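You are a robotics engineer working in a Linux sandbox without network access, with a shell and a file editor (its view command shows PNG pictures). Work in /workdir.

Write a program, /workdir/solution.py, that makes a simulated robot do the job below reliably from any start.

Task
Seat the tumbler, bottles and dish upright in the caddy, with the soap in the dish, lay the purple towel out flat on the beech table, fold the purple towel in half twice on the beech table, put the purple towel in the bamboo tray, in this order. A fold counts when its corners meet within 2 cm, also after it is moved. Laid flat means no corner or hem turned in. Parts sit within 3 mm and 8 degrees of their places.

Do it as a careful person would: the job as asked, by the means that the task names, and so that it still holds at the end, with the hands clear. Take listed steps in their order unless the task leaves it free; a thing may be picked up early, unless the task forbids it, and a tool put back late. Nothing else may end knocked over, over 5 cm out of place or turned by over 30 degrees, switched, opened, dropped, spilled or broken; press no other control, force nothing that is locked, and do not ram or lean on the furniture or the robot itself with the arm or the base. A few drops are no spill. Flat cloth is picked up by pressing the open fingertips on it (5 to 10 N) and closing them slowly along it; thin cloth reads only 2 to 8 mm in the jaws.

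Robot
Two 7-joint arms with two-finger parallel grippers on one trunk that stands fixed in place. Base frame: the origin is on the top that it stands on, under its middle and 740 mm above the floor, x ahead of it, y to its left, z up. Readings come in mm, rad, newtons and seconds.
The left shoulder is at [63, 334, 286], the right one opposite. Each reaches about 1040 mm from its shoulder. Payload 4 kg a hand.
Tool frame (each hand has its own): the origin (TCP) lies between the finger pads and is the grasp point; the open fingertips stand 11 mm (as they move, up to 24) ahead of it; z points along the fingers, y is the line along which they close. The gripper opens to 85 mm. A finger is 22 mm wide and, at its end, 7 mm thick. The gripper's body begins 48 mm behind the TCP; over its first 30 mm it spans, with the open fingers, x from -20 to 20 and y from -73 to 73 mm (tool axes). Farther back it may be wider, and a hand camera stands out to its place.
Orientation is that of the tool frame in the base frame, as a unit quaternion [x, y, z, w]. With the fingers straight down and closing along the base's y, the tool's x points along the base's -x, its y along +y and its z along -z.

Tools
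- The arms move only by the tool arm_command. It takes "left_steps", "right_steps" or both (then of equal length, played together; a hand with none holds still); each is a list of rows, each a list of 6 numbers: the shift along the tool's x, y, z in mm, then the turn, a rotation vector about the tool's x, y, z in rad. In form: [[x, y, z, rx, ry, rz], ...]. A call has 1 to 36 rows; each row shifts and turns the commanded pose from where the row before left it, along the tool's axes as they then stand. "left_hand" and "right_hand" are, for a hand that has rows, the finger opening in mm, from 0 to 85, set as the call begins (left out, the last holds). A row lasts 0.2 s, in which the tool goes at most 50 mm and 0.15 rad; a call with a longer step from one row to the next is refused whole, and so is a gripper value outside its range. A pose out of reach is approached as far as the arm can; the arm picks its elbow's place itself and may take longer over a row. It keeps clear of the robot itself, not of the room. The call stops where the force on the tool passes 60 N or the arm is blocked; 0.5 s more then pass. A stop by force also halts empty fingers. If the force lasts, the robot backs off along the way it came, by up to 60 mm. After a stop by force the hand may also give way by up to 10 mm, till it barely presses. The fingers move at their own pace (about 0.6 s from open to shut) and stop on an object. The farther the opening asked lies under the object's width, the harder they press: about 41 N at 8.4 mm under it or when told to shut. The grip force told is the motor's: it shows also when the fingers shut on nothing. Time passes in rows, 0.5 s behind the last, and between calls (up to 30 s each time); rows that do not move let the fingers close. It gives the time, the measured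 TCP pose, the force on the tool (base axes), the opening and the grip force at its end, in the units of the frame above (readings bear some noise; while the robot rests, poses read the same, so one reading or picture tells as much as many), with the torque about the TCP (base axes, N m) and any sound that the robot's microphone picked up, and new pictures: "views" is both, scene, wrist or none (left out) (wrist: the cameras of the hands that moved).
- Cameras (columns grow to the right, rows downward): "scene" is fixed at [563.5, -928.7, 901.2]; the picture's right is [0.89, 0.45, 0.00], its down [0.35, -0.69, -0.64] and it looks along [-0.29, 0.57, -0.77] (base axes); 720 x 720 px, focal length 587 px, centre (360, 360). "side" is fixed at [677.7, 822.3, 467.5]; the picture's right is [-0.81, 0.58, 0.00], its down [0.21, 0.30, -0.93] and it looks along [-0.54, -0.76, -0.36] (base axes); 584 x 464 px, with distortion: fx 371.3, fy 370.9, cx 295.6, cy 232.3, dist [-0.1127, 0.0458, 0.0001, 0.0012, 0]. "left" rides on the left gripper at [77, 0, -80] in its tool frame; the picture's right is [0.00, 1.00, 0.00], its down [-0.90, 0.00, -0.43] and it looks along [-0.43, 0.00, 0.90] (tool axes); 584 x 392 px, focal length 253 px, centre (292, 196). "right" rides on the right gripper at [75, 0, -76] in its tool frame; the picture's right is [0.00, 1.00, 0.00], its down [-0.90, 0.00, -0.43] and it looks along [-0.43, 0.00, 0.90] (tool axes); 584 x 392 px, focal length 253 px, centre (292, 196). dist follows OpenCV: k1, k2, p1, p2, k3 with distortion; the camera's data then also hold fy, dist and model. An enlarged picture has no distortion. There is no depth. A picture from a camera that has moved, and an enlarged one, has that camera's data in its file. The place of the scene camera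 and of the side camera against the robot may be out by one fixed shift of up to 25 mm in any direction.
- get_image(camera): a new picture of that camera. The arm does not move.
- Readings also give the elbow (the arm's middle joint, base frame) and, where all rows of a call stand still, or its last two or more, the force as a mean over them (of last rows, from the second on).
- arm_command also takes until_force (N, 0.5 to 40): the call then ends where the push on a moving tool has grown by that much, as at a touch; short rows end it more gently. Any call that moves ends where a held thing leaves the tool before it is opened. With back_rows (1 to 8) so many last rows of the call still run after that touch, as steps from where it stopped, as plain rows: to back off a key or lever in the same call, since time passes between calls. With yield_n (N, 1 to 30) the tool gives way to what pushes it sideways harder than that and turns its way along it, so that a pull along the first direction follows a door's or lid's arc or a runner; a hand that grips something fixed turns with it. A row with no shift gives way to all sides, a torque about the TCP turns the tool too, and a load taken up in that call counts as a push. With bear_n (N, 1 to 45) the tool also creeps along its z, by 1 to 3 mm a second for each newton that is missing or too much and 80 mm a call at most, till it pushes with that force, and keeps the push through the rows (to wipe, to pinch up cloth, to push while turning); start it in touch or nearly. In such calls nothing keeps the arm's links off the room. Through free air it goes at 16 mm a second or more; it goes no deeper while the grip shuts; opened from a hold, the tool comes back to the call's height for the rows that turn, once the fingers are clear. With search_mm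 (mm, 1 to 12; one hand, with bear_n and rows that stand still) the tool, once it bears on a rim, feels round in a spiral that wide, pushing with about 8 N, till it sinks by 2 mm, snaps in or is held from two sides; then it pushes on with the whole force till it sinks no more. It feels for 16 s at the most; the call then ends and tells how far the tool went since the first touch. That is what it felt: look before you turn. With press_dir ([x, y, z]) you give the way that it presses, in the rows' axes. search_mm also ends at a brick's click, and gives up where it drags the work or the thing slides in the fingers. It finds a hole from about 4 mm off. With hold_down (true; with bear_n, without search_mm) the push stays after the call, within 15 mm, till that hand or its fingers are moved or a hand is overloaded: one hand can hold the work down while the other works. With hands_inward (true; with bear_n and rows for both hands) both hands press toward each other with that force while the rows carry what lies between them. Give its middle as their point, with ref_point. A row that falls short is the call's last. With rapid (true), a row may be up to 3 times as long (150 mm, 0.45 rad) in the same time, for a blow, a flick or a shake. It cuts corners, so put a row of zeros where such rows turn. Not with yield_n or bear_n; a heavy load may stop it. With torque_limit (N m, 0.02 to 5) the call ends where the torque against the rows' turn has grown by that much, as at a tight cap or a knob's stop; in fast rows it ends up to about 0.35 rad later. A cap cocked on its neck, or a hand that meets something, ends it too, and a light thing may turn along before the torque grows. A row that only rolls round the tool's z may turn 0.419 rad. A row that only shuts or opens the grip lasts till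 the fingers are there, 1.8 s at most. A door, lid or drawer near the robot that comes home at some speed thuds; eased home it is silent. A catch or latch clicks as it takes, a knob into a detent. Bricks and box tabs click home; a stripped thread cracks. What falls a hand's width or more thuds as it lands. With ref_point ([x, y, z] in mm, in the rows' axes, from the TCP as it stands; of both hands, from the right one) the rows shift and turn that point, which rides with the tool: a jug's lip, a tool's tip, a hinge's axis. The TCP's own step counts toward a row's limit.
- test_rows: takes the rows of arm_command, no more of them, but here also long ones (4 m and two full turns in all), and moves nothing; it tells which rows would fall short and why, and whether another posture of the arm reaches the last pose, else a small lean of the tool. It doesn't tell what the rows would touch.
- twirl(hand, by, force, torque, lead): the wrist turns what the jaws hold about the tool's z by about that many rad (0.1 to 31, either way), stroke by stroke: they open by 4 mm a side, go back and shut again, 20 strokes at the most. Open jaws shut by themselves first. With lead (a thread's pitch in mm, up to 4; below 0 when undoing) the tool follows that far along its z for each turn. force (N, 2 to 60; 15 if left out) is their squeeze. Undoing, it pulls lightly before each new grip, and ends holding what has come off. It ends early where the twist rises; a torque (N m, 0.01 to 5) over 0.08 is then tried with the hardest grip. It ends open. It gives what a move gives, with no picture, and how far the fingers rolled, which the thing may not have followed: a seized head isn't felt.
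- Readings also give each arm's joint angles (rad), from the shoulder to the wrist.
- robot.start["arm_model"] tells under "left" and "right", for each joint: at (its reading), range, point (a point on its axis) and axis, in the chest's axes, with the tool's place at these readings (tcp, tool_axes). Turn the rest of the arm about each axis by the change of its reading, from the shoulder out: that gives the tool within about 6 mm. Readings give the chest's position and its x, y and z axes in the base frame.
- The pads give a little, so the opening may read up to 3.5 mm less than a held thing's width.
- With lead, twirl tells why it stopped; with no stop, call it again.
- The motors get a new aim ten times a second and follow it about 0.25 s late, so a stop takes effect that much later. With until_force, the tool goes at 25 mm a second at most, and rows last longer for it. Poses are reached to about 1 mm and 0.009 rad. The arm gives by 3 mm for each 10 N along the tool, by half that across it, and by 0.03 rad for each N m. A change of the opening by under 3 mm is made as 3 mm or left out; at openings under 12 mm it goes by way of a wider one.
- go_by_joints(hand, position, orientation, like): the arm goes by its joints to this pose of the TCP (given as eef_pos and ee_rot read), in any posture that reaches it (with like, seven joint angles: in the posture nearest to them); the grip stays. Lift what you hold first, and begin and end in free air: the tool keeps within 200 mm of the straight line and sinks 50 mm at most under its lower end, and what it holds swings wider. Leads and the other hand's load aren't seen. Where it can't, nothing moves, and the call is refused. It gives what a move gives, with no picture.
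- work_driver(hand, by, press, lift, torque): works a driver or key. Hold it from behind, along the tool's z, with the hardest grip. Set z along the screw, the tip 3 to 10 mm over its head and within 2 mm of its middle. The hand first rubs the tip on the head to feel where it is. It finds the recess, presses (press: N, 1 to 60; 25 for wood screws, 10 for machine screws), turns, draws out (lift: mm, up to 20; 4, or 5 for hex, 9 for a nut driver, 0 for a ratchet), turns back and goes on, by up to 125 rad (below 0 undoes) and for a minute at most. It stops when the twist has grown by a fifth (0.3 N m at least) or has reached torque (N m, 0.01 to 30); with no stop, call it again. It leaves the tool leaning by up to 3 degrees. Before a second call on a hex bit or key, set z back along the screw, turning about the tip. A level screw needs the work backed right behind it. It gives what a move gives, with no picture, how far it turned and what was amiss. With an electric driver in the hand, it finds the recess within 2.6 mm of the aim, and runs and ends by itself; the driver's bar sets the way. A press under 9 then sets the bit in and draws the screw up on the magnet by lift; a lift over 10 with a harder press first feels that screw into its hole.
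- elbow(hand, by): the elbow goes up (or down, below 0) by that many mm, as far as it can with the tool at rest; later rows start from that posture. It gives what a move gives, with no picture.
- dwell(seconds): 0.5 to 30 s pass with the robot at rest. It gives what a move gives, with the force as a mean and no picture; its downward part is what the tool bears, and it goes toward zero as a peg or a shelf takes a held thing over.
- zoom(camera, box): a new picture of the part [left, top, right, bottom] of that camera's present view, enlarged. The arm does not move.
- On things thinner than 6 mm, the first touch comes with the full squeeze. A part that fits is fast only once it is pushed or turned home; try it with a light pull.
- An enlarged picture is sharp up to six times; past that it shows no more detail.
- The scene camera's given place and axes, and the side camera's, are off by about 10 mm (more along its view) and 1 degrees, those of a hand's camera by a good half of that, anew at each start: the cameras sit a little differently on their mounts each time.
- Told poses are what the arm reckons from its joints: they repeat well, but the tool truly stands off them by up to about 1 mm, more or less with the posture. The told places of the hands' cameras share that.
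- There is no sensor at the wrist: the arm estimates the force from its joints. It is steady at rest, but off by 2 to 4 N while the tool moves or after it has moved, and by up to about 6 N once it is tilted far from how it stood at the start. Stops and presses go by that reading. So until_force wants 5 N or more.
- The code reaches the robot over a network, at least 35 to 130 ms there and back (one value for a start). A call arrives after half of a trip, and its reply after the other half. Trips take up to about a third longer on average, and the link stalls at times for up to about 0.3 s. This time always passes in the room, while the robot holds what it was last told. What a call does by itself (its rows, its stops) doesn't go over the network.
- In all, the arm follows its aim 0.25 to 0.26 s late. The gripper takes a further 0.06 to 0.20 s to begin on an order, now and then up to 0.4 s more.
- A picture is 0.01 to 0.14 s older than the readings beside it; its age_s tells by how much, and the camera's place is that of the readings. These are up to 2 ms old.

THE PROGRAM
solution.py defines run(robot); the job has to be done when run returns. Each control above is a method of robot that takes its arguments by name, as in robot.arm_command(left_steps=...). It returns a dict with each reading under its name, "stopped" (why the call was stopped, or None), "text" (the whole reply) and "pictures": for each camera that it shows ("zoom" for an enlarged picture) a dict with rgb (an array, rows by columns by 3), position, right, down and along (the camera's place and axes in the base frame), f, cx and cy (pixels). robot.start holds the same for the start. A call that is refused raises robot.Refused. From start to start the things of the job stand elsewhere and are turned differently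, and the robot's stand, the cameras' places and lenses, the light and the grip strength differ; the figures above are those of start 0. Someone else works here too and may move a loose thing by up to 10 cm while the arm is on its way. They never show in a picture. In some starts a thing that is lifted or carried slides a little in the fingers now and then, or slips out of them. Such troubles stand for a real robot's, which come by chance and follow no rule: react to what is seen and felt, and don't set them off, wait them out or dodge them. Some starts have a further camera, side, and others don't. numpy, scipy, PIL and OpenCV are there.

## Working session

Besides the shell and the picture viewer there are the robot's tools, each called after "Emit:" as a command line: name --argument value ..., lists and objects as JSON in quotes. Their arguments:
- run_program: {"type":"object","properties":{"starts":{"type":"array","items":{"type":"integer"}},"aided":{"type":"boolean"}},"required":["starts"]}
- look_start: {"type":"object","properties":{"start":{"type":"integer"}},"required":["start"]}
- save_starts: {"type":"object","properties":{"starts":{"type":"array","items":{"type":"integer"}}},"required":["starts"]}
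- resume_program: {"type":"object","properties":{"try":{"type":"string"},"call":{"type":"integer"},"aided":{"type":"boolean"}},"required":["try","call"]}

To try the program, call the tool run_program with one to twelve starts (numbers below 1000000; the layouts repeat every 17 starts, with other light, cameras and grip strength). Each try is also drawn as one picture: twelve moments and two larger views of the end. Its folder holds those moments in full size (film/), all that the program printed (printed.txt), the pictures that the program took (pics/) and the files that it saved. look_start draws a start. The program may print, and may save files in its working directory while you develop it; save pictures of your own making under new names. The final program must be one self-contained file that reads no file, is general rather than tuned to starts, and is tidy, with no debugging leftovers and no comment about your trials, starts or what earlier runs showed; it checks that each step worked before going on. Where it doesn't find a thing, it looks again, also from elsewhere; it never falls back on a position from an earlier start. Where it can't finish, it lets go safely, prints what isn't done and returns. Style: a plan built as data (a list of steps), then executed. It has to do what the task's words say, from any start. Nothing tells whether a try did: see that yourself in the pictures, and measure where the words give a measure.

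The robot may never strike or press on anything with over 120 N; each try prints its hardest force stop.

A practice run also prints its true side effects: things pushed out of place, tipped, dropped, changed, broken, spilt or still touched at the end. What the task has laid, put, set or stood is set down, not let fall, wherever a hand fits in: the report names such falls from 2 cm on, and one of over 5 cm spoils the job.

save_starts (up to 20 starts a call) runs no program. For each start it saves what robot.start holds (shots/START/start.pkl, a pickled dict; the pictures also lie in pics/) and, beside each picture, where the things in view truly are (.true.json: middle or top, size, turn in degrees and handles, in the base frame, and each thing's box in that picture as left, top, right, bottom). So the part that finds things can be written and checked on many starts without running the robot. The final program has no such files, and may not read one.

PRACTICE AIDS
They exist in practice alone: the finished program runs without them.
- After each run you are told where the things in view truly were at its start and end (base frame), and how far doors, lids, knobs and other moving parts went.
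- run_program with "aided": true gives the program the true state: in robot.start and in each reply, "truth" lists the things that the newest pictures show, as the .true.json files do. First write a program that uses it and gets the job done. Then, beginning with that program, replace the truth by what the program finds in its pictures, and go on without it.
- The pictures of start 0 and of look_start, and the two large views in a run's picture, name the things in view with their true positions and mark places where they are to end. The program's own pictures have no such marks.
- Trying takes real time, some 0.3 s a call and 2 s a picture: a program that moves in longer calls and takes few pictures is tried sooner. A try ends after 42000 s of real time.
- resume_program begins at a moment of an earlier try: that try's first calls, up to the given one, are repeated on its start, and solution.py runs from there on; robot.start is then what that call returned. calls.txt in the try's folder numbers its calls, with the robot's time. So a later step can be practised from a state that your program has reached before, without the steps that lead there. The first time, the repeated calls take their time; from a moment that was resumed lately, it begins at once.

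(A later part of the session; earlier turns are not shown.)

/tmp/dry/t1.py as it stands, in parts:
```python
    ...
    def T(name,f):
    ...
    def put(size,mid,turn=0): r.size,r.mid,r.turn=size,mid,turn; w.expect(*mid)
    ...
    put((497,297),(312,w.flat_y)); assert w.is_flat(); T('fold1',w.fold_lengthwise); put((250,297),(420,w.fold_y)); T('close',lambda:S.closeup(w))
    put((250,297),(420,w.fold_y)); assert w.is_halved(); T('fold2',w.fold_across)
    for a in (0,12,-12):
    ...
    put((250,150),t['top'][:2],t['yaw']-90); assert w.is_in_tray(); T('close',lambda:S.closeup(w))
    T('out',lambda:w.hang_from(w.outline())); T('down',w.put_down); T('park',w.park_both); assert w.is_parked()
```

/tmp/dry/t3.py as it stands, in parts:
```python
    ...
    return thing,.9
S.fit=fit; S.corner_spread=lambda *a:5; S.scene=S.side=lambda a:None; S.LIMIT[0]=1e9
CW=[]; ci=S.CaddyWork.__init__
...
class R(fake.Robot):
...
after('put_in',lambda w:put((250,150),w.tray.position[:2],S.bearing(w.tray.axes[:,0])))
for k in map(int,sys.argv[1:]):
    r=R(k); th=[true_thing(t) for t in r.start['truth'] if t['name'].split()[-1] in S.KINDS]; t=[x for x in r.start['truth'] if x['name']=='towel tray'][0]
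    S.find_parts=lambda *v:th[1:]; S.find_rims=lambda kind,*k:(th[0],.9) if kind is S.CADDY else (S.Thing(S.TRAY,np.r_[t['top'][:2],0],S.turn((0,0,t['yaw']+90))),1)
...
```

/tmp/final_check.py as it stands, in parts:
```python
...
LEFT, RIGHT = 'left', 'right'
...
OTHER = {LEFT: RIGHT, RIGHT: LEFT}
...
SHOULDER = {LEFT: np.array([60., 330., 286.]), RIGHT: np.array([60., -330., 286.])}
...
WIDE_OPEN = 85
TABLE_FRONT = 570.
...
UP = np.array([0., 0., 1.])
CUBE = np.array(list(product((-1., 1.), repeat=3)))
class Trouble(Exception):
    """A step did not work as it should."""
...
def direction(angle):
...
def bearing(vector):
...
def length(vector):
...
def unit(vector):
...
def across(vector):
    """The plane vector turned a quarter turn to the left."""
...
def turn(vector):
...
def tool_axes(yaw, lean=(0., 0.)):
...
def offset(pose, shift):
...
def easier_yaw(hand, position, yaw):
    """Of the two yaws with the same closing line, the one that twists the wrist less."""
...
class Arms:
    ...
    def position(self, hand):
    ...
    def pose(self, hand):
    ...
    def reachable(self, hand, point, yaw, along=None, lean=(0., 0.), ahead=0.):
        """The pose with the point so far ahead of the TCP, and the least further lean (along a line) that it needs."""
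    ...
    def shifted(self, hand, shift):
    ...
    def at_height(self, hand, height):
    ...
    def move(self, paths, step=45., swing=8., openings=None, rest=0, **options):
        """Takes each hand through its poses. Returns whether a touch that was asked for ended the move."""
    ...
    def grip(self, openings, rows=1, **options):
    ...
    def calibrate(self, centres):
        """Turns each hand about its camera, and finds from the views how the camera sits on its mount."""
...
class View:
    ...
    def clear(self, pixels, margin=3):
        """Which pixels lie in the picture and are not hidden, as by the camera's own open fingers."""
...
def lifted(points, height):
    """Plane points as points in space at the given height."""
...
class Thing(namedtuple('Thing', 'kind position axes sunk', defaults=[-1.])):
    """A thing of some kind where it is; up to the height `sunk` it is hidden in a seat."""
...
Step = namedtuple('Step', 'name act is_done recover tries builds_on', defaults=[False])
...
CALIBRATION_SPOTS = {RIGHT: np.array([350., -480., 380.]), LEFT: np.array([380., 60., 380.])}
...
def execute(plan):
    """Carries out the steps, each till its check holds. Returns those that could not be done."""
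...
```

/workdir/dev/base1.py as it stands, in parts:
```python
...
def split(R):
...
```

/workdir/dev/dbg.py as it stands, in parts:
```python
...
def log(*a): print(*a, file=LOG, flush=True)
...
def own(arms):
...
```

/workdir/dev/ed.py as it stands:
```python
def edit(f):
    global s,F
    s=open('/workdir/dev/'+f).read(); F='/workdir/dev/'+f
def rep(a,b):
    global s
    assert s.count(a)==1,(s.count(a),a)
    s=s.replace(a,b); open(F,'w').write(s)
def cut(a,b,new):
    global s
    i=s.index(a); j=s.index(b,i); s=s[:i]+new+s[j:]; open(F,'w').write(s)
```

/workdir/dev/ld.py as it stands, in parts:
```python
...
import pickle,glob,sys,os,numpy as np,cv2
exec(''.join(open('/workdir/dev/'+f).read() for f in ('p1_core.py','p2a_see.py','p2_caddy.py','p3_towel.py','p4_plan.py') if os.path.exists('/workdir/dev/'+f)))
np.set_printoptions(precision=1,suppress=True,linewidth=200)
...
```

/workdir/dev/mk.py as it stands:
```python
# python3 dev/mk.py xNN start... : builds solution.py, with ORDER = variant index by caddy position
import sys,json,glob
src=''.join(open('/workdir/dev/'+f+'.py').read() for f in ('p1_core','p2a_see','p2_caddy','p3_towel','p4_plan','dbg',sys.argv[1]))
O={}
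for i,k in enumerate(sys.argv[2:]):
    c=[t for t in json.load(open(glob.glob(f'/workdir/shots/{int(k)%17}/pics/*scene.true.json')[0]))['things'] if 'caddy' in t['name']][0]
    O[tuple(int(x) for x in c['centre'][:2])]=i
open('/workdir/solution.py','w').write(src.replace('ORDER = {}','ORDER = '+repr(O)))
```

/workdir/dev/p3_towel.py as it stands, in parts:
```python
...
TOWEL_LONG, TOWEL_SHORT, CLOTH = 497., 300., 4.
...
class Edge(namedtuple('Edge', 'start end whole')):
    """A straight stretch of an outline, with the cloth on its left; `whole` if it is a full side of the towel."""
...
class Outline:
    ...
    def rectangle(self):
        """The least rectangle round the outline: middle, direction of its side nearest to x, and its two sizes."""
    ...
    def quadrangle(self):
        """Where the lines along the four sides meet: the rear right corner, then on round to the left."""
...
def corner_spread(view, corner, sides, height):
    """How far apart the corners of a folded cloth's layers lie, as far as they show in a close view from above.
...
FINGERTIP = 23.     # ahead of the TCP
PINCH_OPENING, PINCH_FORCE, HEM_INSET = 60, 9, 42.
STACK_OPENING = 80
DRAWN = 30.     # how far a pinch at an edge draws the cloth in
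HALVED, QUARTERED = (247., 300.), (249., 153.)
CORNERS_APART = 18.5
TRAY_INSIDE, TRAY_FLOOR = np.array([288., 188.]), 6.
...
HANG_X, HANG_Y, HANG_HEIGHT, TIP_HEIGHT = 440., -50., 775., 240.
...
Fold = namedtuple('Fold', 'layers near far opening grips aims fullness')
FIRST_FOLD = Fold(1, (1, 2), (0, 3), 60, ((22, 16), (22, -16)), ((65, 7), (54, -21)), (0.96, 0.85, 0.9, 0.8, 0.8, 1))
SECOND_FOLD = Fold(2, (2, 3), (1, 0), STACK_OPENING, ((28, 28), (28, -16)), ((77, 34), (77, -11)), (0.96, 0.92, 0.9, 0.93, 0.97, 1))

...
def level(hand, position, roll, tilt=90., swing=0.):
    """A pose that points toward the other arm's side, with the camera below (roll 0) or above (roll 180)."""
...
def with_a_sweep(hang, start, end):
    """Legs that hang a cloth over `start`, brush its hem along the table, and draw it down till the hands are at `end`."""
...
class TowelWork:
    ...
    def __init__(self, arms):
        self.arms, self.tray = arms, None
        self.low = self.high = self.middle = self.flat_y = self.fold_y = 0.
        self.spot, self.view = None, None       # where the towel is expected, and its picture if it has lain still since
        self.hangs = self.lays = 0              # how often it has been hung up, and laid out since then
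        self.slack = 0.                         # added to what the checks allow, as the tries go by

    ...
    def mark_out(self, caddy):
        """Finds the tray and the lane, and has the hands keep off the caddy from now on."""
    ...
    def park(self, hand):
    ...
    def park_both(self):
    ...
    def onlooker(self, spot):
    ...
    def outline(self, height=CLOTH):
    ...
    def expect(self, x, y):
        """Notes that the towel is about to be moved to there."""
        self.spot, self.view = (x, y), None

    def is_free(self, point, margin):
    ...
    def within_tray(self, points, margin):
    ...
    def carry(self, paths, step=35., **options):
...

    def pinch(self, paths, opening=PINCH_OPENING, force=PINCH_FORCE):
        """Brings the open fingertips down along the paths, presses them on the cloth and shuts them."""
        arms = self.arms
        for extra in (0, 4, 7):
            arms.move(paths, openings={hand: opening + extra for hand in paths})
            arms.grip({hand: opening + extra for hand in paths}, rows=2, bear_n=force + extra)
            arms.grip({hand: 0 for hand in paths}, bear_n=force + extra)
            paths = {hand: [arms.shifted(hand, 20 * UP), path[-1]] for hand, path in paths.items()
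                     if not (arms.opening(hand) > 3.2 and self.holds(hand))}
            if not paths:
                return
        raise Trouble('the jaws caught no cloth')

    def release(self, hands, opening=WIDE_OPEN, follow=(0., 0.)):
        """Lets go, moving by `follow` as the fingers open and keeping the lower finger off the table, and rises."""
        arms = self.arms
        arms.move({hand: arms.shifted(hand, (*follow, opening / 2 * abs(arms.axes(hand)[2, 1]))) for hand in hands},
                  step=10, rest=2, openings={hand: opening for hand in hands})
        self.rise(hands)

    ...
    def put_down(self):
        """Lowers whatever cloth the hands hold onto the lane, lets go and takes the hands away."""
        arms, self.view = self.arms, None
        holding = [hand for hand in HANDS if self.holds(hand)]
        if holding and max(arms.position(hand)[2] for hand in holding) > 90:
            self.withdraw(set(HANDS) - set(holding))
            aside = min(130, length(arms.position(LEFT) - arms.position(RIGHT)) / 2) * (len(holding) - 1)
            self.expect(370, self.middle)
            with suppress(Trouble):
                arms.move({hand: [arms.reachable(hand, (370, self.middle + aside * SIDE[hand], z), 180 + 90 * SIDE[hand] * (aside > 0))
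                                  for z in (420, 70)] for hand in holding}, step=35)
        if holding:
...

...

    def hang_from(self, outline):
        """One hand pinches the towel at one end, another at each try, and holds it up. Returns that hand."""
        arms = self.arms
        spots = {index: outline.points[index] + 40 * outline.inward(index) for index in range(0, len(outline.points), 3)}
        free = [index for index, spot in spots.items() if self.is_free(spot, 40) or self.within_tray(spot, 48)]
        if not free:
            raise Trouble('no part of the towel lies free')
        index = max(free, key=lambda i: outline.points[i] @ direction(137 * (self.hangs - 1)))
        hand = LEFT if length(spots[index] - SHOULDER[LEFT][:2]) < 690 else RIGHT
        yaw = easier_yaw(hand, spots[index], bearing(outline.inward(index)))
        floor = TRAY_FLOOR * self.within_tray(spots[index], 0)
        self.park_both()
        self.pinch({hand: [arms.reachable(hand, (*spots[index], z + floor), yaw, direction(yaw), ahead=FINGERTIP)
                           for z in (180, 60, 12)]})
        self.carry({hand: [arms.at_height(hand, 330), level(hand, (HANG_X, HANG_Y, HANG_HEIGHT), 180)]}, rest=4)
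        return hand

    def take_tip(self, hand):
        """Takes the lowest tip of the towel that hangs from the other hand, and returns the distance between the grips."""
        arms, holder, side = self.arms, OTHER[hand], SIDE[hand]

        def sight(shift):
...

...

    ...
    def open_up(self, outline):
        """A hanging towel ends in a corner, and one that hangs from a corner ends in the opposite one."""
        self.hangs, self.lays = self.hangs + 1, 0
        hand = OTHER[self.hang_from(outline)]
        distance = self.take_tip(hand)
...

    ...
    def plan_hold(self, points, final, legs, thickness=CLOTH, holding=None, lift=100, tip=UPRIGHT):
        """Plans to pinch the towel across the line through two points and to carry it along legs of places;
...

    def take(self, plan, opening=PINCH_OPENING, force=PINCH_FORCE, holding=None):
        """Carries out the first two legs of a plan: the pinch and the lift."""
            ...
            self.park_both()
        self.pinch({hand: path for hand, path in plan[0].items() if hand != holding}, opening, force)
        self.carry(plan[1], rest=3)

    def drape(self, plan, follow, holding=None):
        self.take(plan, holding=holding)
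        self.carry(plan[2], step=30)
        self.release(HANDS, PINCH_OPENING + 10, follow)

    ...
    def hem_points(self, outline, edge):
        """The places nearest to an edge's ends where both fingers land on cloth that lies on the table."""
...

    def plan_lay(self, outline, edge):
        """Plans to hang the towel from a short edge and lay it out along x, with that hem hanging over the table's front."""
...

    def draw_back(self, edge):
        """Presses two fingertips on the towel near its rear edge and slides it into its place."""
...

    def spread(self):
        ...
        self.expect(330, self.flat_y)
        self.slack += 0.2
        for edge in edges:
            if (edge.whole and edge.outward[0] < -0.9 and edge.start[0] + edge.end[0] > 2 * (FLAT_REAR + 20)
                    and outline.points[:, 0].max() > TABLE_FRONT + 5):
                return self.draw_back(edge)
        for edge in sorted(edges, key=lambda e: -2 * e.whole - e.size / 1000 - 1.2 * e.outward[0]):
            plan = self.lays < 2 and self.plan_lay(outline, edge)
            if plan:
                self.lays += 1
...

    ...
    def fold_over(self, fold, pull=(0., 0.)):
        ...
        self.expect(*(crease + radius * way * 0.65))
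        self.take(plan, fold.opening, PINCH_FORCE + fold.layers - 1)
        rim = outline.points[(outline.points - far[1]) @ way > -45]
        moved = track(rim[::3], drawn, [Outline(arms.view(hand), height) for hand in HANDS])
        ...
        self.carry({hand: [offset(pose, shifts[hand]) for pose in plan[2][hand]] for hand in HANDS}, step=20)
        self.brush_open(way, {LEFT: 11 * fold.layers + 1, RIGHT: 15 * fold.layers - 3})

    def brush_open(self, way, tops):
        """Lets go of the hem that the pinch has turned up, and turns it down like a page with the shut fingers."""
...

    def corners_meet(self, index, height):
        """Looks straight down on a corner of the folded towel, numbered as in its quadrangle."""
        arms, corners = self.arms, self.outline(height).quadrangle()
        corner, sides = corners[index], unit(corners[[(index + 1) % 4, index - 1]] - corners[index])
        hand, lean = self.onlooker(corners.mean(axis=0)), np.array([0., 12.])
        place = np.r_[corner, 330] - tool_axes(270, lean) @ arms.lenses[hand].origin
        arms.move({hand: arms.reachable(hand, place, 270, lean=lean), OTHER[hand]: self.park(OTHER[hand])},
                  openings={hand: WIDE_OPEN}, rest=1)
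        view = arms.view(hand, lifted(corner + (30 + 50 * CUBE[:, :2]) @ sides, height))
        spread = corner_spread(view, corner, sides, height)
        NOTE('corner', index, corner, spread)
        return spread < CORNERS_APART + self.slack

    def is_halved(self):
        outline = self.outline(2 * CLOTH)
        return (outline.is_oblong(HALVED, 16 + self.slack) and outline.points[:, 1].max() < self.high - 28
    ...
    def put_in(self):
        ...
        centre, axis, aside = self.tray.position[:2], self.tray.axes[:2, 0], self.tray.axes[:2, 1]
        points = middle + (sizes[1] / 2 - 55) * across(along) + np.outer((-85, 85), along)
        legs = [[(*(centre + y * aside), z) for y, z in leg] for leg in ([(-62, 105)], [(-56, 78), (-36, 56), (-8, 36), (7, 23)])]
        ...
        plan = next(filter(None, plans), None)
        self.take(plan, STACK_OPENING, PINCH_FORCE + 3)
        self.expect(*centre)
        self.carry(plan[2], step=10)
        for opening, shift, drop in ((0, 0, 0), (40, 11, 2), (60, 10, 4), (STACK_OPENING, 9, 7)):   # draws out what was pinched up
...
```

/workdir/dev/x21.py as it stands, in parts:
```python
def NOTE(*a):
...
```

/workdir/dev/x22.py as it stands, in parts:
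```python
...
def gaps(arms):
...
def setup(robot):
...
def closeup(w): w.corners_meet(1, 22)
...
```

```bash
cd /workdir; cat > /tmp/e3.py <<'EOF'
exec(open('/workdir/dev/ed.py').read())
edit('p3_towel.py')
rep('''STACK_OPENING = 80
''','''STACK_OPENING, TOP_LAYER_OPENING = 80, 50
STACK_SLIDE = 44.
''')
rep('CORNERS_APART = 18.5','CORNERS_APART = 19.')
rep('((65, 7), (54, -21))','((61, 3), (58, -21))')
rep('((77, 34), (77, -11))','((73.5, 34), (73.5, -9))')
rep('''        self.hangs = self.lays = 0              # how often it has been hung up, and laid out since then
''','''        self.spreads = {}                       # how far apart its corners were seen to lie in that time
        self.hangs = self.lays = 0              # how often it has been hung up, and laid out since then
        self.folds = 0                          # how often it has been folded since it lay flat
''')
rep('''        self.spot, self.view = (x, y), None
''','''        self.spot, self.view, self.spreads = (x, y), None, {}
''')
cut('''    def pinch(self, paths''','''    def release(''','''    def pinch(self, paths, opening=PINCH_OPENING, force=PINCH_FORCE, slide=np.zeros(3)):
        """Brings the open fingertips down along the paths, presses them on the cloth and shuts them.
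        With a `slide`, the hands come down that far short of the paths and make it up as they shut."""
        arms = self.arms
        paths = {hand: [offset(pose, -slide) for pose in path] for hand, path in paths.items()}
        for extra in (0, 4, 7):
            arms.move(paths, openings={hand: opening + extra for hand in paths})
            arms.grip({hand: opening + extra for hand in paths}, rows=2, bear_n=force + extra)
            if slide.any():
                arms.move({hand: offset(arms.pose(hand), slide) for hand in paths}, step=25, rest=3,
                          openings={hand: 0 for hand in paths}, bear_n=force + extra)
            else:
                arms.grip({hand: 0 for hand in paths}, bear_n=force + extra)
            paths = {hand: [arms.shifted(hand, 20 * UP), path[-1]] for hand, path in paths.items()
                     if not 1.8 < arms.opening(hand) < 45}
            if not paths:
                return
        raise Trouble('the jaws caught no cloth')

''')
rep('''        arms, self.view = self.arms, None
        holding''','''        arms = self.arms
        self.expect(*self.spot)
        holding''')
cut('''    def hang_from(self, outline):''','''    def take_tip(''','''    def hang_from(self, outline):
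        """One hand pinches the towel and holds it up: a heap at another end at each try, a folded towel
        by its top layer where the corners meet. Returns that hand."""
        arms = self.arms
        way, inset, opening = (225, 70, TOP_LAYER_OPENING) if self.folds else (137 * self.hangs, 40, PINCH_OPENING)
        self.hangs, self.lays, self.folds = self.hangs + (not self.folds), 0, 0
        spots = {index: outline.points[index] + inset * outline.inward(index) for index in range(0, len(outline.points), 3)}
        free = [index for index, spot in spots.items() if self.is_free(spot, 40) or self.within_tray(spot, 48)]
        if not free:
            raise Trouble('no part of the towel lies free')
        index = max(free, key=lambda i: outline.points[i] @ direction(way))
        hand = LEFT if length(spots[index] - SHOULDER[LEFT][:2]) < 690 else RIGHT
        yaw = easier_yaw(hand, spots[index], bearing(outline.inward(index)))
        floor, top = (TRAY_FLOOR, 480) if self.within_tray(spots[index], 0) else (0, 330)
        self.park_both()
        self.pinch({hand: [arms.reachable(hand, (*spots[index], z + floor), yaw, direction(yaw), ahead=FINGERTIP)
                           for z in (180, 60, 12 + 6 * (opening == TOP_LAYER_OPENING))]}, opening)
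        self.carry({hand: [arms.at_height(hand, top), level(hand, (HANG_X, HANG_Y, HANG_HEIGHT), 180)]}, rest=4)
        return hand

''')
rep('''        self.hangs, self.lays = self.hangs + 1, 0
''','')
rep('''    def take(self, plan, opening=PINCH_OPENING, force=PINCH_FORCE, holding=None):''','''    def take(self, plan, holding=None, **pinching):''')
rep('''if hand != holding}, opening, force)''','''if hand != holding}, **pinching)''')
rep('''    def drape(self, plan, follow, holding=None):
        self.take(plan, holding=holding)
''','''    def drape(self, plan, follow, **taking):
        self.take(plan, **taking)
''')
cut('''    def plan_lay(self, outline, edge):''','''    def draw_back(''','''    def plan_lay(self, points, edge):
        """Plans to hang the towel from a short edge and lay it out along x, with that hem hanging over the table's front."""
        along = unit(edge.end - edge.start)
        y = self.flat_y + np.sign(along[1]) * ((np.mean(points, axis=0) - (edge.start + edge.end) / 2) @ along)
        hang = TOWEL_LONG - HEM_INSET - PINCH_OPENING / 2
        return self.plan_hold(points, 90, with_a_sweep(hang, (115, max(y, -80)), (TABLE_FRONT + 20, y)))

    def unfold(self, outline):
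        """Pinches only the top layer of the halved towel, at its hem, and lays the towel out again."""
        edge, self.folds, self.lays = Edge(*outline.quadrangle()[[3, 0]], True), 0, 1
        along, inward = unit(edge.end - edge.start), -edge.outward
        points = np.array([edge.start + 22 * along, edge.end - 22 * along]) + 52 * inward
        self.drape(self.plan_lay(points, edge), (30, 0), opening=TOP_LAYER_OPENING)

''')
rep('''        self.slack += 0.2
        for edge in edges:''','''        self.slack += 0.2
        if self.folds == 1 and np.abs(outline.rectangle()[2] - HALVED).max() < 50:
            return self.unfold(outline)
        self.folds *= outline.area < 55000
        for edge in edges:''')
rep('''            plan = self.lays < 2 and self.plan_lay(outline, edge)
''','''            points = self.lays < 2 and self.hem_points(outline, edge)
            plan = points and self.plan_lay(points, edge)
''')
rep('''        self.take(plan, fold.opening, PINCH_FORCE + fold.layers - 1)
''','''        self.take(plan, opening=fold.opening, force=PINCH_FORCE + fold.layers - 1)
''')
rep('''        self.brush_open(way, {LEFT''','''        self.folds, self.lays = fold.layers, 0
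        self.brush_open(way, {LEFT''')
cut('''    def corners_meet(self, index, height):''','''    def is_halved(''','''    def corners_meet(self, index, height):
        """Looks straight down on a corner of the folded towel, numbered as in its quadrangle."""
        if index not in self.spreads:
            arms, corners = self.arms, self.outline(height).quadrangle()
            corner, sides = corners[index], unit(corners[[(index + 1) % 4, index - 1]] - corners[index])
            hand, lean = self.onlooker(corners.mean(axis=0)), np.array([0., 12.])
            place = np.r_[corner, 330] - tool_axes(270, lean) @ arms.lenses[hand].origin
            arms.move({hand: arms.reachable(hand, place, 270, lean=lean), OTHER[hand]: self.park(OTHER[hand])},
                      openings={hand: WIDE_OPEN}, rest=1)
            view = arms.view(hand, lifted(corner + (30 + 50 * CUBE[:, :2]) @ sides, height))
            self.spreads[index] = corner_spread(view, corner, sides, height)
            NOTE('corner', index, corner, self.spreads[index])
        return self.spreads[index] < CORNERS_APART

''')
rep('''        points = middle + (sizes[1] / 2 - 55) * across(along)''','''        points = middle + (sizes[1] / 2 - 55 - STACK_SLIDE) * across(along)''')
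rep('''        self.take(plan, STACK_OPENING, PINCH_FORCE + 3)
        self.expect(*centre)
''','''        self.expect(*middle)
        self.take(plan, opening=STACK_OPENING, force=PINCH_FORCE + 3, slide=np.r_[-STACK_SLIDE * across(along), 0])
        self.expect(*centre)
''')
EOF
python3 /tmp/e3.py; cat dev/x21.py | head -60; cat dev/fake.py | head -70
```

```text
def NOTE(*a):
    log('   #', *a)
    if a[0] == 'TROUBLE' and not isinstance(a[1], Trouble): log(traceback.format_exc())
def scene(arms): arms.call('get_image', camera='scene')
def side(arms):
    try: arms.call('get_image', camera='side')
    except Trouble: pass
def LOOK(arms):
    side(arms)
    if 'fold_lengthwise' in callers(): jaws(arms, 90, 40)
def jaws(arms, r=45, ahead=5):
    for h in HANDS: arms.view(h, arms.position(h) + ahead * arms.axes(h)[:, 2] + CUBE * (r, 15, 25))
_carry = TowelWork.carry
def carry(self, paths, **k):
    _carry(self, paths, **k)
    if {'fold_over', 'put_in'} & set(callers()): side(self.arms)
TowelWork.carry = carry
_tt = TowelWork.take_tip
def take_tip(self, hand):
    d = _tt(self, hand); log('TIP', hand, round(d)); return d
TowelWork.take_tip = take_tip
def named(name):
    f = getattr(TowelWork, name)
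    def g(self, *a, **k):
        if callers()[-1] == 'spread': print(name, end=' ')
        return f(self, *a, **k)
    setattr(TowelWork, name, g)
for n in ('open_up', 'drape', 'draw_back'): named(n)
def gaps(arms):
    c = np.array(own(arms)[0], float); d = lambda i, j: int(round(length(c[i, :2] - c[j, :2])))
    return [d(0, 1), d(2, 3), max(d(0, 2), d(0, 3), d(1, 2), d(1, 3))]
def setup(robot):
    arms = Arms(robot); w = TowelWork(arms); cd = truth(arms, 'caddy')[0]
    return arms, w, Thing(CADDY, np.r_[cd['centre'][:2], 6.], turn((0, 0, cd['yaw'] + 90)))
ORDER = {}
def flatten(w, limit):
    for attempt in range(8):
        if w.arms.state['time'] > limit and w.outline().area < 90000: return False
        try: w.spread()
        except Trouble as t:
            log('TROUBLE', t); print('trouble', str(t)[:50], end=' '); scene(w.arms); w.put_down()
        flat = w.is_flat(); log('RECT', flat, w.outline().rectangle(), int(w.outline().area), own(w.arms))
        if flat: return True
        if w.arms.state['time'] > limit + 130: return False
def folds(w):
    arms = w.arms
    for name, act, check in (('FOLD1', w.fold_lengthwise, w.is_halved), ('FOLD2', w.fold_across, w.is_quartered), ('TRAY', w.put_in, w.is_in_tray)):
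        act(); ok = check(); g = gaps(arms); log(name, ok, own(arms), g); print(name, ok, g, end='; ')
        if max(g[:2]) > 40 or name == 'FOLD2' and g[2] > 45: return
        closeup(w)
def closeup(w):
    arms = w.arms; q = w.outline(12).quadrangle()[0]; hand = LEFT if q[1] > 50 else RIGHT
    arms.move({hand: arms.reachable(hand, (*(q + (30, 20)), 170), 225)}); arms.view(hand, np.r_[q, 10] + CUBE * (55, 55, 10))
STAGED = (0.8, 0.6, 0.4, 0.2, 0)
def true_corners(arms):
    c = np.array([t for t in truth(arms, 'towel') if 'own_corners' in t][0]['own_corners'], float)[:, :2]; m = c.mean(axis=0)
    return c[np.argsort(np.arctan2(*(c - m).T[::-1]))]
def drag(w, front):
    arms = w.arms; c = true_corners(arms); down, back = {}, {}
# kinematic dry run: python dev/fake.py start  (pictures are synthetic: a flat towel) - catches plain bugs
import traceback,pickle,sys,json,glob,numpy as np
from scipy.spatial.transform import Rotation as Rot
import os, solution as S; VERB=os.environ.get('V')
class Robot:
    class Refused(Exception): pass
    def __init__(s,k):
        s.start=pickle.load(open(f'/workdir/shots/{k}/start.pkl','rb')); s.st={k:v for k,v in s.start.items()}
        s.start['truth']=json.load(open(glob.glob(f'/workdir/shots/{k}/pics/*scene.true.json')[0]))['things']; s.st['truth']=s.start['truth']
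    def fk(s,h,q):
        a=s.start['arm_model'][h]; R=np.eye(3); t=np.zeros(3); P=[];A=[]
        for k in range(7):
            p=R@a['point'][k]+t; ax=R@a['axis'][k]; ax/=np.linalg.norm(ax); P.append(p); A.append(ax)
            Q=Rot.from_rotvec(ax*(q[k]-a['at'][k])).as_matrix(); R=Q@R; t=Q@(t-p)+p
        c=np.array(s.start['chest position'])
        return R@a['tcp']+t+c, R@np.array(a['tool_axes']).T, np.array(P)+c, np.array(A)
    def ik(s,h,q,p,R,n=5,pull=.05):
        lo,hi=np.array(s.start['arm_model'][h]['range']).T
        for it in range(n):
            x,M,P,A=s.fk(h,q); e=np.r_[(p-x)/300,Rot.from_matrix(R@M.T).as_rotvec()]
            J=np.vstack([np.cross(A,x-P).T/300,A.T]); Ji=J.T@np.linalg.inv(J@J.T+1e-4*np.eye(6))
            g=np.zeros(7); g[2]=-pull*q[2]; g+=0.3*(np.maximum(lo+.15-q,0)-np.maximum(q-hi+.15,0))
            q=np.clip(q+np.clip(Ji@e+(np.eye(7)-Ji@J)@g,-.3,.3),lo,hi)
        x,M,P,A=s.fk(h,q); return q,np.linalg.norm(p-x)+300*np.linalg.norm(Rot.from_matrix(R@M.T).as_rotvec()),P[3]
    def arm_command(s,**k):
        for h in('left','right'):
            if h+'_steps' in k:
                rows=np.array(k[h+'_steps']); assert 1<=len(rows)<=36
                assert np.linalg.norm(rows[:,:3],axis=1).max()<=50.01 and np.linalg.norm(rows[:,3:],axis=1).max()<=0.15
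                p=np.array(s.st[h+'_eef_pos']); R=Rot.from_quat(s.st[h+'_ee_rot']); q=np.array(s.st[h+'_joint angles']); worst=(0,); back=(0,)
                for r in rows:
                    p=p+R.apply(r[:3]); R=R*Rot.from_rotvec(r[3:]); q,e,el=s.ik(h,q,p,R.as_matrix(),3)
                    worst=max(worst,(round(e),p.round().tolist(),np.degrees(q).round().astype(int).tolist())); back=min(back,(round(el[0]),p.round().tolist()))
                who=[f.name for f in traceback.extract_stack()[:-1] if f.name not in('call','move','carry','T','<lambda>','<module>')][-2:]
                if VERB: print('   ',h[0],who,p.round(),np.degrees(q).round(),S.pose_of(p,R.as_matrix())[1:])
                if worst[0]>12: print('  LIMIT',h,worst,who)
                if back[0]<-120: print('  ELBOW',h,back,who)
                s.st[h+'_eef_pos']=p.tolist(); s.st[h+'_ee_rot']=R.as_quat().tolist(); s.st[h+'_joint angles']=q.tolist(); s.st[h+'_elbow']=el.tolist()
                if h+'_hand' in k: s.st[h+'_opening']=max(k[h+'_hand'],5)
        s.st['time']+=1; return dict(s.st,stopped=None,text='')
    def elbow(s,hand,by):
        q,e,el=s.ik(hand,np.array(s.st[hand+'_joint angles']),np.array(s.st[hand+'_eef_pos']),Rot.from_quat(s.st[hand+'_ee_rot']).as_matrix(),25,.4)
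        s.st[hand+'_joint angles']=q.tolist(); s.st[hand+'_elbow']=el.tolist(); return dict(s.st,stopped=None)
    def go_by_joints(s,hand,position,orientation,like): s.st[hand+'_eef_pos']=position; s.st[hand+'_ee_rot']=orientation; s.st[hand+'_joint angles']=s.ik(hand,np.array(like),np.array(position),Rot.from_quat(orientation).as_matrix(),40)[0].tolist(); return dict(s.st,stopped=None)
    def get_image(s,camera):
        p=dict(s.start['pictures'][camera])
        if camera in('left','right'):
            R0=Rot.from_quat(s.start[camera+'_ee_rot']); R=Rot.from_quat(s.st[camera+'_ee_rot'])*R0.inv()
            p['position']=R.apply(np.array(p['position'])-s.start[camera+'_eef_pos'])+s.st[camera+'_eef_pos']
            for a in('right','down','along'): p[a]=R.apply(p[a])
            v,u=np.mgrid[:392,:584]+.5; d=p['along']+((u-p['cx'])/p['f'])[...,None]*p['right']+((v-p['cy'])/p['f'])[...,None]*p['down']
            q=p['position']+d*(-p['position'][2]/np.minimum(d[...,2],-.01))[...,None]
            u=S.direction(s.turn); m=(abs((q[...,:2]-s.mid)@u)<s.size[0]/2)&(abs((q[...,:2]-s.mid)@S.across(u))<s.size[1]/2)
            if abs(Rot.from_quat(s.st[camera+'_ee_rot']).as_matrix()[2,2])<.3:
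                o=np.array(s.st[('left' if camera=='right' else 'right')+'_eef_pos']); t=(o[1]-p['position'][1])/d[...,1]; q=p['position']+d*t[...,None]
                m=(t>0)&(abs(q[...,0]-o[0])<np.minimum(q[...,2]-(o[2]-540),80))&(q[...,2]<o[2])
            p['rgb']=np.where(m[...,None],np.uint8([120,70,160]),np.uint8([200,180,140]))
        return dict(s.st,pictures={camera:p},stopped=None)
    size=(500,300); turn=0; mid=(310,-70)
```

```bash
cd /workdir; cat > /tmp/e4.py <<'EOF'
exec(open('/workdir/dev/ed.py').read())
edit('p3_towel.py')
rep('''        way, inset, opening = (225, 70, TOP_LAYER_OPENING) if self.folds else (137 * self.hangs, 40, PINCH_OPENING)
''','''        way, inset, height, opening = (225, 70, 18, TOP_LAYER_OPENING) if self.folds else (137 * self.hangs, 40, 12, PINCH_OPENING)
''')
rep('(180, 60, 12 + 6 * (opening == TOP_LAYER_OPENING))','(180, 60, height)')
EOF
python3 /tmp/e4.py
python3 - <<'EOF'
s=open('/workdir/dev/x22.py').read()
head=s[:s.index('def closeup(w)')]
head=head.replace("('open_up', 'drape', 'draw_back')","('open_up', 'drape', 'draw_back', 'unfold')")
open('/workdir/dev/common.py','w').write(head)
open('/workdir/dev/x23.py','w').write(head+'''def closeup(w): pass
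class Enough(BaseException): pass
ORDER = {}
LIMIT, PASS, SEEN, VARIANT = [640], [30], Counter(), [0]
def checked(name, tag):
    f = getattr(TowelWork, name)
    def g(self):
        ok = f(self); t = gaps(self.arms); worst = max(t[:2]) if tag == 'FOLD1' else max(t)
        if tag == 'RECT': log(tag, ok, self.outline().rectangle(), int(self.outline().area), own(self.arms)); return ok
        if LAST[0] != tag: return False if LAST[0] == 'again' else ok
        SEEN[tag] += 1
        log(tag, ok, own(self.arms), t, self.spreads); print(tag, ok, t, [round(x) for x in self.spreads.values()], end='; ')
        if tag == 'TRAY' and self.arms.state['time'] < LIMIT[0] - 130 or tag == 'FOLD1' and SEEN[tag] == 1 and VARIANT[0] % 2 == 0:
            LAST[0] = 'again'; return False
        if tag == 'TRAY': raise Enough
        return ok or 0 < worst < PASS[0] and (tag != 'FOLD1' or t[2] > 250)
    setattr(TowelWork, name, g)
LAST = ['']
for n, tag in (('is_flat', 'RECT'), ('is_halved', 'FOLD1'), ('is_quartered', 'FOLD2'), ('is_in_tray', 'TRAY')): checked(n, tag)
def run(robot):
    arms, w, caddy = setup(robot)
    VARIANT[0] = ORDER.get(tuple(int(x) for x in caddy.position[:2]), 0)
    def wrapped(step, tag):
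        def act():
            global STACK_SLIDE
            if arms.state['time'] > LIMIT[0] + 30 * (tag == 'TRAY'): raise Enough
            STACK_SLIDE = (36., 48.)[(VARIANT[0] // 2 + SEEN['TRAY']) % 2]
            LAST[0] = tag; log('STEP', step.name, round(arms.state['time']), STACK_SLIDE)
            if tag == 'TRAY': print('slide', STACK_SLIDE, end=' ')
            step.act()
        return step._replace(act=act)
    try:
        arms.calibrate(CALIBRATION_SPOTS); w.mark_out(caddy)
        execute([wrapped(s, tag) for s, tag in zip([
            Step('flat', w.spread, w.is_flat, w.put_down, 30), Step('fold 1', w.fold_lengthwise, w.is_halved, w.put_down, 8, True),
            Step('fold 2', w.fold_across, w.is_quartered, w.put_down, 8, True), Step('tray', w.put_in, w.is_in_tray, w.put_down, 6, True)],
            ('RECT', 'FOLD1', 'FOLD2', 'TRAY'))])
    except Enough: print('end', round(arms.state['time']))
    except Exception as t: log('FAIL', traceback.format_exc()); print('failed', str(t)[:80])
''')
EOF
python3 dev/mk.py x23 23 24 25 26 27 28; cd /tmp/dry; python3 - <<'EOF'
s=open('t1.py').read()
s=s.replace("    put((250,297),(420,w.fold_y)); assert w.is_halved()","    put((250,297),(420,w.fold_y)); w.folds=1; T('unfold',w.spread); assert w.folds==0 and w.lays==1\n    put((250,297),(420,w.fold_y)); assert w.is_halved()")
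s=s.replace("T('out',lambda","w.folds=2; T('out',lambda")
open('t1.py','w').write(s)
EOF
python3 t1.py 6 7 8 9 10 11 4 15 2>&1 | tail -40
```

```text
== start 6 -349 151 -60 -50
== start 7 -374 157 -60 -50
== start 8 -425 97 -68 -95
== start 9 -348 177 -60 -50
== start 10 -310 156 -60 -50
== start 11 -266 184 -60 -36
== start 4 -423 60 -105 -132
  ELBOW right (-131, [114.0, -214.0, 484.0]) ['drape', 'take']
== start 15 -364 157 -60 -50
```

```bash
cd /tmp/dry; cat > t4.py <<'EOF'
exec(open('t3.py').read().split('for k in map')[0].replace('S.LIMIT[0]=1e9','S.LIMIT[0]=330'))
for k in map(int,sys.argv[1:]):
    r=R(k); t=[x for x in r.start['truth'] if x['name']=='towel tray'][0]
    S.find_rims=lambda kind,*k:(S.Thing(S.TRAY,np.r_[t['top'][:2],0],S.turn((0,0,t['yaw']+90))),1)
    print('==',k); S.COUNT[0]=0; S.SEEN.clear(); S.run(r); print(S.COUNT[0],'calls')
EOF
python3 t4.py 6 7; grep -c . log.txt; grep -A8 FAIL log.txt | head -30
```

```text
== 6
drape FOLD1 True [180, 264, 230] [5, 5]; unfold FOLD1 True [180, 264, 230] [5, 5]; FOLD2 True [180, 264, 230] [5]; slide 36.0 TRAY True [180, 264, 230] [5]; open_up Step "flat": the towel is not in view
open_up Step "flat": the towel is not in view
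open_up Step "flat": the towel is not in view
open_up Step "flat": the towel is not in view
open_up Step "flat": the towel is not in view
open_up Step "flat": the towel is not in view
open_up Step "flat": the towel is not in view
end 346
448 calls
== 7
drape FOLD1 True [180, 263, 230] [5, 5]; FOLD2 True [180, 263, 230] [5]; slide 36.0 TRAY True [180, 263, 230] [5]; open_up Step "flat": the towel is not in view
open_up Step "flat": the towel is not in view
open_up Step "flat": the towel is not in view
open_up Step "flat": the towel is not in view
open_up Step "flat": the towel is not in view
open_up Step "flat": the towel is not in view
open_up Step "flat": the towel is not in view
open_up Step "flat": the towel is not in view
end 360
466 calls
1066
```

Emit:
run_program --starts '[23,24,25,26,27,28]' --aided true

```text
start 23: the program ran to its end; ended at 645 s after 302 calls; force stops 0; side effects: none; picture: runs/023_start23/film.png
truly, at the start (base frame, mm): bamboo caddy middle [411.0, -389.0, 22.0], turned 91.0 degrees; teal tumbler middle [184.0, -579.0, 48.0], turned -52.0 degrees; travel bottle middle [248.0, -508.0, 47.0], turned -4.0 degrees; travel bottle middle [331.0, -638.0, 15.0], turned 4.0 degrees; travel bottle middle [545.0, -574.0, 41.0], turned 168.0 degrees; china soap dish middle [436.0, -581.0, 15.0], turned 175.0 degrees; pink guest soap middle [534.0, -511.0, 18.0], turned -95.0 degrees; purple towel middle [302.0, -131.0, 22.0], its own corners [[408.0, -120.0, 3.0], [247.0, -200.0, 3.0], [180.0, -142.0, 14.0], [431.0, -62.0, 5.0]], 25% lying open; beech table top [180.0, -105.0, 0.0], turned 90.0 degrees; towel tray top [388.0, 266.0, 6.0], turned 96.0 degrees; boot dryer key middle [-136.0, -840.0, 190.0],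 slid to -0.0 (shut 0.0, open 4.0); bamboo tray middle [388.0, 266.0, 18.0], turned 96.0 degrees; grey parts board middle [361.0, -482.0, 3.0], turned 89.0 degrees
truly, at the end (base frame, mm): bamboo caddy middle [411.0, -389.0, 22.0], turned 91.0 degrees; teal tumbler middle [184.0, -579.0, 48.0], turned -52.0 degrees; travel bottle middle [248.0, -508.0, 47.0], turned -4.0 degrees; travel bottle middle [331.0, -638.0, 15.0], turned 4.0 degrees; travel bottle middle [545.0, -574.0, 41.0], turned 168.0 degrees; china soap dish middle [436.0, -581.0, 15.0], turned 175.0 degrees; pink guest soap middle [534.0, -511.0, 18.0], turned -95.0 degrees; purple towel middle [509.0, -14.0, -4.0], its own corners [[616.0, 118.0, -14.0], [596.0, 82.0, -114.0], [600.0, -211.0, -71.0], [348.0, 69.0, 3.0]], 45% lying open; beech table top [180.0, -105.0, 0.0], turned 90.0 degrees; towel tray top [388.0, 266.0, 6.0], turned 96.0 degrees; bamboo tray middle [388.0, 266.0, 18.0], turned 96.0 degrees
truly, parts that move: boot dryer key slides from 0 (shut) to 4 (open) mm: -0 at the start, -0 to -0 on the way, -0 at the end
open_up drape drape open_up Step "flat": no two opposite corners were caught
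open_up drape draw_back FOLD1 False [22, 22, 305] [24]; unfold end 645

start 24: the program ran to its end; ended at 666 s after 295 calls; force stops 0; side effects: none; picture: runs/023_start24/film.png
truly, at the start (base frame, mm): bamboo caddy middle [370.0, -411.0, 22.0], turned 90.0 degrees; teal tumbler middle [185.0, -505.0, 47.0], turned 109.0 degrees; travel bottle middle [266.0, -497.0, 47.0], turned -24.0 degrees; travel bottle middle [285.0, -561.0, 47.0], turned -46.0 degrees; travel bottle middle [456.0, -633.0, 15.0], turned -1.0 degrees; china soap dish middle [509.0, -516.0, 15.0], turned 104.0 degrees; pink guest soap middle [386.0, -509.0, 20.0], turned 103.0 degrees; purple towel middle [302.0, -131.0, 22.0], its own corners [[408.0, -120.0, 3.0], [247.0, -200.0, 3.0], [180.0, -143.0, 14.0], [431.0, -62.0, 5.0]], 25% lying open; beech table top [180.0, -105.0, 0.0], turned 90.0 degrees; towel tray top [400.0, 258.0, 6.0], turned 89.0 degrees; boot dryer key middle [-136.0, -840.0, 190.0], slid to -0.0 (shut 0.0, open 4.0); bamboo tray middle [400.0, 258.0, 18.0], turned 89.0 degrees; grey parts board middle [370.0, -475.0, 3.0], turned 90.0 degrees
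truly, at the end (base frame, mm): bamboo caddy middle [370.0, -411.0, 22.0], turned 90.0 degrees; teal tumbler middle [185.0, -505.0, 47.0], turned 109.0 degrees; travel bottle middle [266.0, -497.0, 47.0], turned -24.0 degrees; travel bottle middle [285.0, -561.0, 47.0], turned -46.0 degrees; travel bottle middle [456.0, -633.0, 15.0], turned -1.0 degrees; china soap dish middle [509.0, -516.0, 15.0], turned 104.0 degrees; pink guest soap middle [386.0, -509.0, 20.0], turned 103.0 degrees; purple towel middle [398.0, 256.0, 22.0], its own corners [[281.0, 192.0, 10.0], [288.0, 190.0, 16.0], [280.0, 190.0, 22.0], [282.0, 203.0, 30.0]], 23% lying open; beech table top [180.0, -105.0, 0.0], turned 90.0 degrees; towel tray top [400.0, 259.0, 6.0], turned 89.0 degrees; bamboo tray middle [400.0, 259.0, 18.0], turned 89.0 degrees; grey parts board middle [370.0, -475.0, 3.0], turned 90.0 degrees
truly, parts that move: boot dryer key slides from 0 (shut) to 4 (open) mm: -0 at the start, -0 to -0 on the way, -0 at the end
open_up drape draw_back FOLD1 True [12, 17, 307] [4, 19]; FOLD2 False [7, 19, 19] [20]; slide 36.0 Step "tray": stopped in row 3 (right hand): the held thing left the tool; the commanded pose is now the measured one
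TRAY False [2, 23, 21] [24]; open_up drape draw_back drape draw_back FOLD1 True [7, 11, 303] [8, 9]; FOLD2 True [8, 16, 13] [16]; slide 48.0 TRAY True [7, 13, 14] [13]; end 666

start 25: the program ran to its end; ended at 747 s after 354 calls; force stops 0; side effects: none; picture: runs/023_start25/film.png
truly, at the start (base frame, mm): bamboo caddy middle [265.0, -462.0, 22.0], turned 90.0 degrees; teal tumbler middle [246.0, -652.0, 47.0], turned 8.0 degrees; travel bottle middle [242.0, -571.0, 47.0], turned -114.0 degrees; travel bottle middle [459.0, -683.0, 15.0], turned -176.0 degrees; travel bottle middle [316.0, -582.0, 47.0], turned -23.0 degrees; china soap dish middle [488.0, -570.0, 15.0], turned 90.0 degrees; pink guest soap middle [544.0, -468.0, 18.0], turned 73.0 degrees; purple towel middle [302.0, -181.0, 22.0], its own corners [[408.0, -170.0, 3.0], [247.0, -250.0, 3.0], [180.0, -192.0, 14.0], [431.0, -112.0, 5.0]], 25% lying open; beech table top [180.0, -155.0, 0.0], turned 90.0 degrees; towel tray top [407.0, 202.0, 6.0], turned 88.0 degrees; bamboo tray middle [407.0, 202.0, 18.0], turned 88.0 degrees; grey parts board middle [370.0, -525.0, 3.0], turned 90.0 degrees
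truly, at the end (base frame, mm): bamboo caddy middle [265.0, -462.0, 22.0], turned 90.0 degrees; teal tumbler middle [246.0, -652.0, 47.0], turned 8.0 degrees; travel bottle middle [242.0, -571.0, 47.0], turned -114.0 degrees; travel bottle middle [459.0, -683.0, 15.0], turned -176.0 degrees; travel bottle middle [316.0, -582.0, 47.0], turned -23.0 degrees; china soap dish middle [488.0, -570.0, 15.0], turned 90.0 degrees; pink guest soap middle [544.0, -468.0, 18.0], turned 73.0 degrees; purple towel middle [447.0, 19.0, 18.0], its own corners [[525.0, 256.0, 57.0], [352.0, 25.0, 8.0], [393.0, -268.0, 4.0], [336.0, 173.0, 9.0]], 42% lying open; beech table top [180.0, -155.0, 0.0], turned 90.0 degrees; towel tray top [407.0, 202.0, 6.0], turned 88.0 degrees; bamboo tray middle [407.0, 202.0, 18.0], turned 88.0 degrees
open_up drape draw_back FOLD1 True [9, 14, 305] [1, 15]; unfold draw_back drape draw_back open_up open_up Step "flat": no two opposite corners were caught
open_up Step "flat": no corner lies next to the held one
end 747

start 26: the program ran to its end; ended at 655 s after 310 calls; force stops 0; side effects: none; picture: runs/023_start26/film.png
truly, at the start (base frame, mm): bamboo caddy middle [427.0, -397.0, 22.0], turned 95.0 degrees; teal tumbler middle [210.0, -505.0, 50.0], turned 116.0 degrees; travel bottle middle [399.0, -600.0, 41.0], turned 91.0 degrees; travel bottle middle [295.0, -616.0, 15.0], turned -178.0 degrees; travel bottle middle [469.0, -631.0, 15.0], turned 2.0 degrees; china soap dish middle [538.0, -561.0, 14.0], turned 161.0 degrees; pink guest soap middle [394.0, -489.0, 20.0], turned 89.0 degrees; purple towel middle [302.0, -131.0, 22.0], its own corners [[408.0, -120.0, 3.0], [247.0, -200.0, 3.0], [180.0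, -143.0, 14.0], [431.0, -62.0, 5.0]], 25% lying open; beech table top [180.0, -105.0, 0.0], turned 90.0 degrees; towel tray top [378.0, 284.0, 6.0], turned 87.0 degrees; grey parts board middle [370.0, -469.0, 3.0], turned 89.0 degrees
truly, at the end (base frame, mm): bamboo caddy middle [427.0, -397.0, 22.0], turned 95.0 degrees; teal tumbler middle [210.0, -505.0, 50.0], turned 116.0 degrees; travel bottle middle [399.0, -600.0, 41.0], turned 91.0 degrees; travel bottle middle [295.0, -616.0, 15.0], turned -178.0 degrees; travel bottle middle [469.0, -631.0, 15.0], turned 2.0 degrees; china soap dish middle [538.0, -561.0, 14.0], turned 161.0 degrees; pink guest soap middle [394.0, -489.0, 20.0], turned 89.0 degrees; purple towel middle [407.0, -65.0, 6.0], its own corners [[296.0, -223.0, 11.0], [289.0, -210.0, 3.0], [286.0, 88.0, 5.0], [284.0, 66.0, 12.0]], 52% lying open; beech table top [180.0, -105.0, 0.0], turned 90.0 degrees; towel tray top [378.0, 284.0, 6.0], turned 87.0 degrees; bamboo tray middle [378.0, 284.0, 18.0], turned 87.0 degrees
open_up drape draw_back FOLD1 True [7, 10, 298] [2, 12]; FOLD2 False [6, 22, 20] [22]; slide 48.0 TRAY False [5, 17, 15] []; open_up drape draw_back FOLD1 False [15, 22, 311] [18, 23]; end 655

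start 27: the program ran to its end; ended at 703 s after 332 calls; force stops 0; side effects: none; picture: runs/023_start27/film.png
truly, at the start (base frame, mm): bamboo caddy middle [282.0, -350.0, 20.0], turned -89.0 degrees; teal tumbler middle [242.0, -472.0, 50.0], turned -117.0 degrees; travel bottle middle [540.0, -600.0, 41.0], turned -131.0 degrees; travel bottle middle [214.0, -635.0, 15.0], turned -3.0 degrees; travel bottle middle [415.0, -563.0, 47.0], turned 178.0 degrees; china soap dish middle [516.0, -462.0, 15.0], turned 0.0 degrees; pink guest soap middle [365.0, -514.0, 20.0], turned 175.0 degrees; purple towel middle [302.0, -131.0, 22.0], its own corners [[408.0, -120.0, 3.0], [247.0, -200.0, 3.0], [180.0, -143.0, 14.0], [431.0, -62.0, 5.0]], 25% lying open; beech table top [180.0, -105.0, 0.0], turned 90.0 degrees; towel tray top [385.0, 258.0, 6.0], turned 89.0 degrees; grey parts board middle [370.0, -475.0, 3.0], turned 90.0 degrees
truly, at the end (base frame, mm): bamboo caddy middle [282.0, -350.0, 20.0], turned -89.0 degrees; teal tumbler middle [242.0, -472.0, 50.0], turned -117.0 degrees; travel bottle middle [540.0, -600.0, 41.0], turned -131.0 degrees; travel bottle middle [214.0, -635.0, 15.0], turned -3.0 degrees; travel bottle middle [415.0, -563.0, 47.0], turned 178.0 degrees; china soap dish middle [516.0, -462.0, 15.0], turned 0.0 degrees; pink guest soap middle [365.0, -514.0, 20.0], turned 175.0 degrees; purple towel middle [317.0, -52.0, 3.0], its own corners [[82.0, -206.0, 10.0], [566.0, -187.0, 12.0], [551.0, 110.0, 3.0], [69.0, 79.0, 4.0]], 98% lying open; beech table top [180.0, -105.0, 0.0], turned 90.0 degrees; towel tray top [385.0, 258.0, 6.0], turned 89.0 degrees; bamboo tray middle [385.0, 258.0, 18.0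], turned 89.0 degrees
open_up drape draw_back FOLD1 False [10, 19, 305] [4, 21]; unfold open_up open_up Step "flat": the cloth slipped out
open_up end 702

start 28: the program ran to its end; ended at 674 s after 326 calls; force stops 0; side effects: none; picture: runs/023_start28/film.png
truly, at the start (base frame, mm): bamboo caddy middle [311.0, -357.0, 22.0], turned -113.0 degrees; teal tumbler middle [192.0, -599.0, 47.0], turned 109.0 degrees; travel bottle middle [449.0, -536.0, 47.0], turned 56.0 degrees; travel bottle middle [155.0, -495.0, 15.0], turned 89.0 degrees; travel bottle middle [302.0, -631.0, 15.0], turned 5.0 degrees; china soap dish middle [532.0, -539.0, 15.0], turned -138.0 degrees; pink guest soap middle [392.0, -485.0, 20.0], turned 93.0 degrees; purple towel middle [302.0, -131.0, 22.0], its own corners [[408.0, -120.0, 3.0], [247.0, -200.0, 3.0], [180.0, -143.0, 14.0], [431.0, -62.0, 5.0]], 25% lying open; beech table top [180.0, -105.0, 0.0], turned 90.0 degrees; towel tray top [378.0, 290.0, 6.0], turned 93.0 degrees; boot dryer key middle [-136.0, -840.0, 190.0], slid to -0.0 (shut 0.0, open 4.0)
truly, at the end (base frame, mm): bamboo caddy middle [311.0, -357.0, 22.0], turned -113.0 degrees; teal tumbler middle [192.0, -599.0, 47.0], turned 109.0 degrees; travel bottle middle [449.0, -536.0, 47.0], turned 56.0 degrees; travel bottle middle [155.0, -495.0, 15.0], turned 89.0 degrees; travel bottle middle [302.0, -631.0, 15.0], turned 5.0 degrees; china soap dish middle [532.0, -539.0, 15.0], turned -138.0 degrees; pink guest soap middle [392.0, -485.0, 20.0], turned 93.0 degrees; purple towel middle [305.0, -61.0, 3.0], its own corners [[72.0, 85.0, 3.0], [557.0, 79.0, 4.0], [542.0, -219.0, 3.0], [58.0, -200.0, 3.0]], 98% lying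 open; beech table top [180.0, -105.0, 0.0], turned 90.0 degrees; towel tray top [378.0, 291.0, 6.0], turned 93.0 degrees; bamboo tray middle [378.0, 291.0, 18.0], turned 93.0 degrees
truly, parts that move: boot dryer key slides from 0 (shut) to 4 (open) mm: -0 at the start, -0 to -0 on the way, -0 at the end
open_up drape draw_back FOLD1 False [10, 17, 306] [4, 19]; FOLD2 True [10, 14, 14] [14]; slide 36.0 TRAY True [4, 17, 16] [18]; open_up Step "flat": no corner lies next to the held one
open_up Step "flat": no corner lies next to the held one
open_up end 674
```

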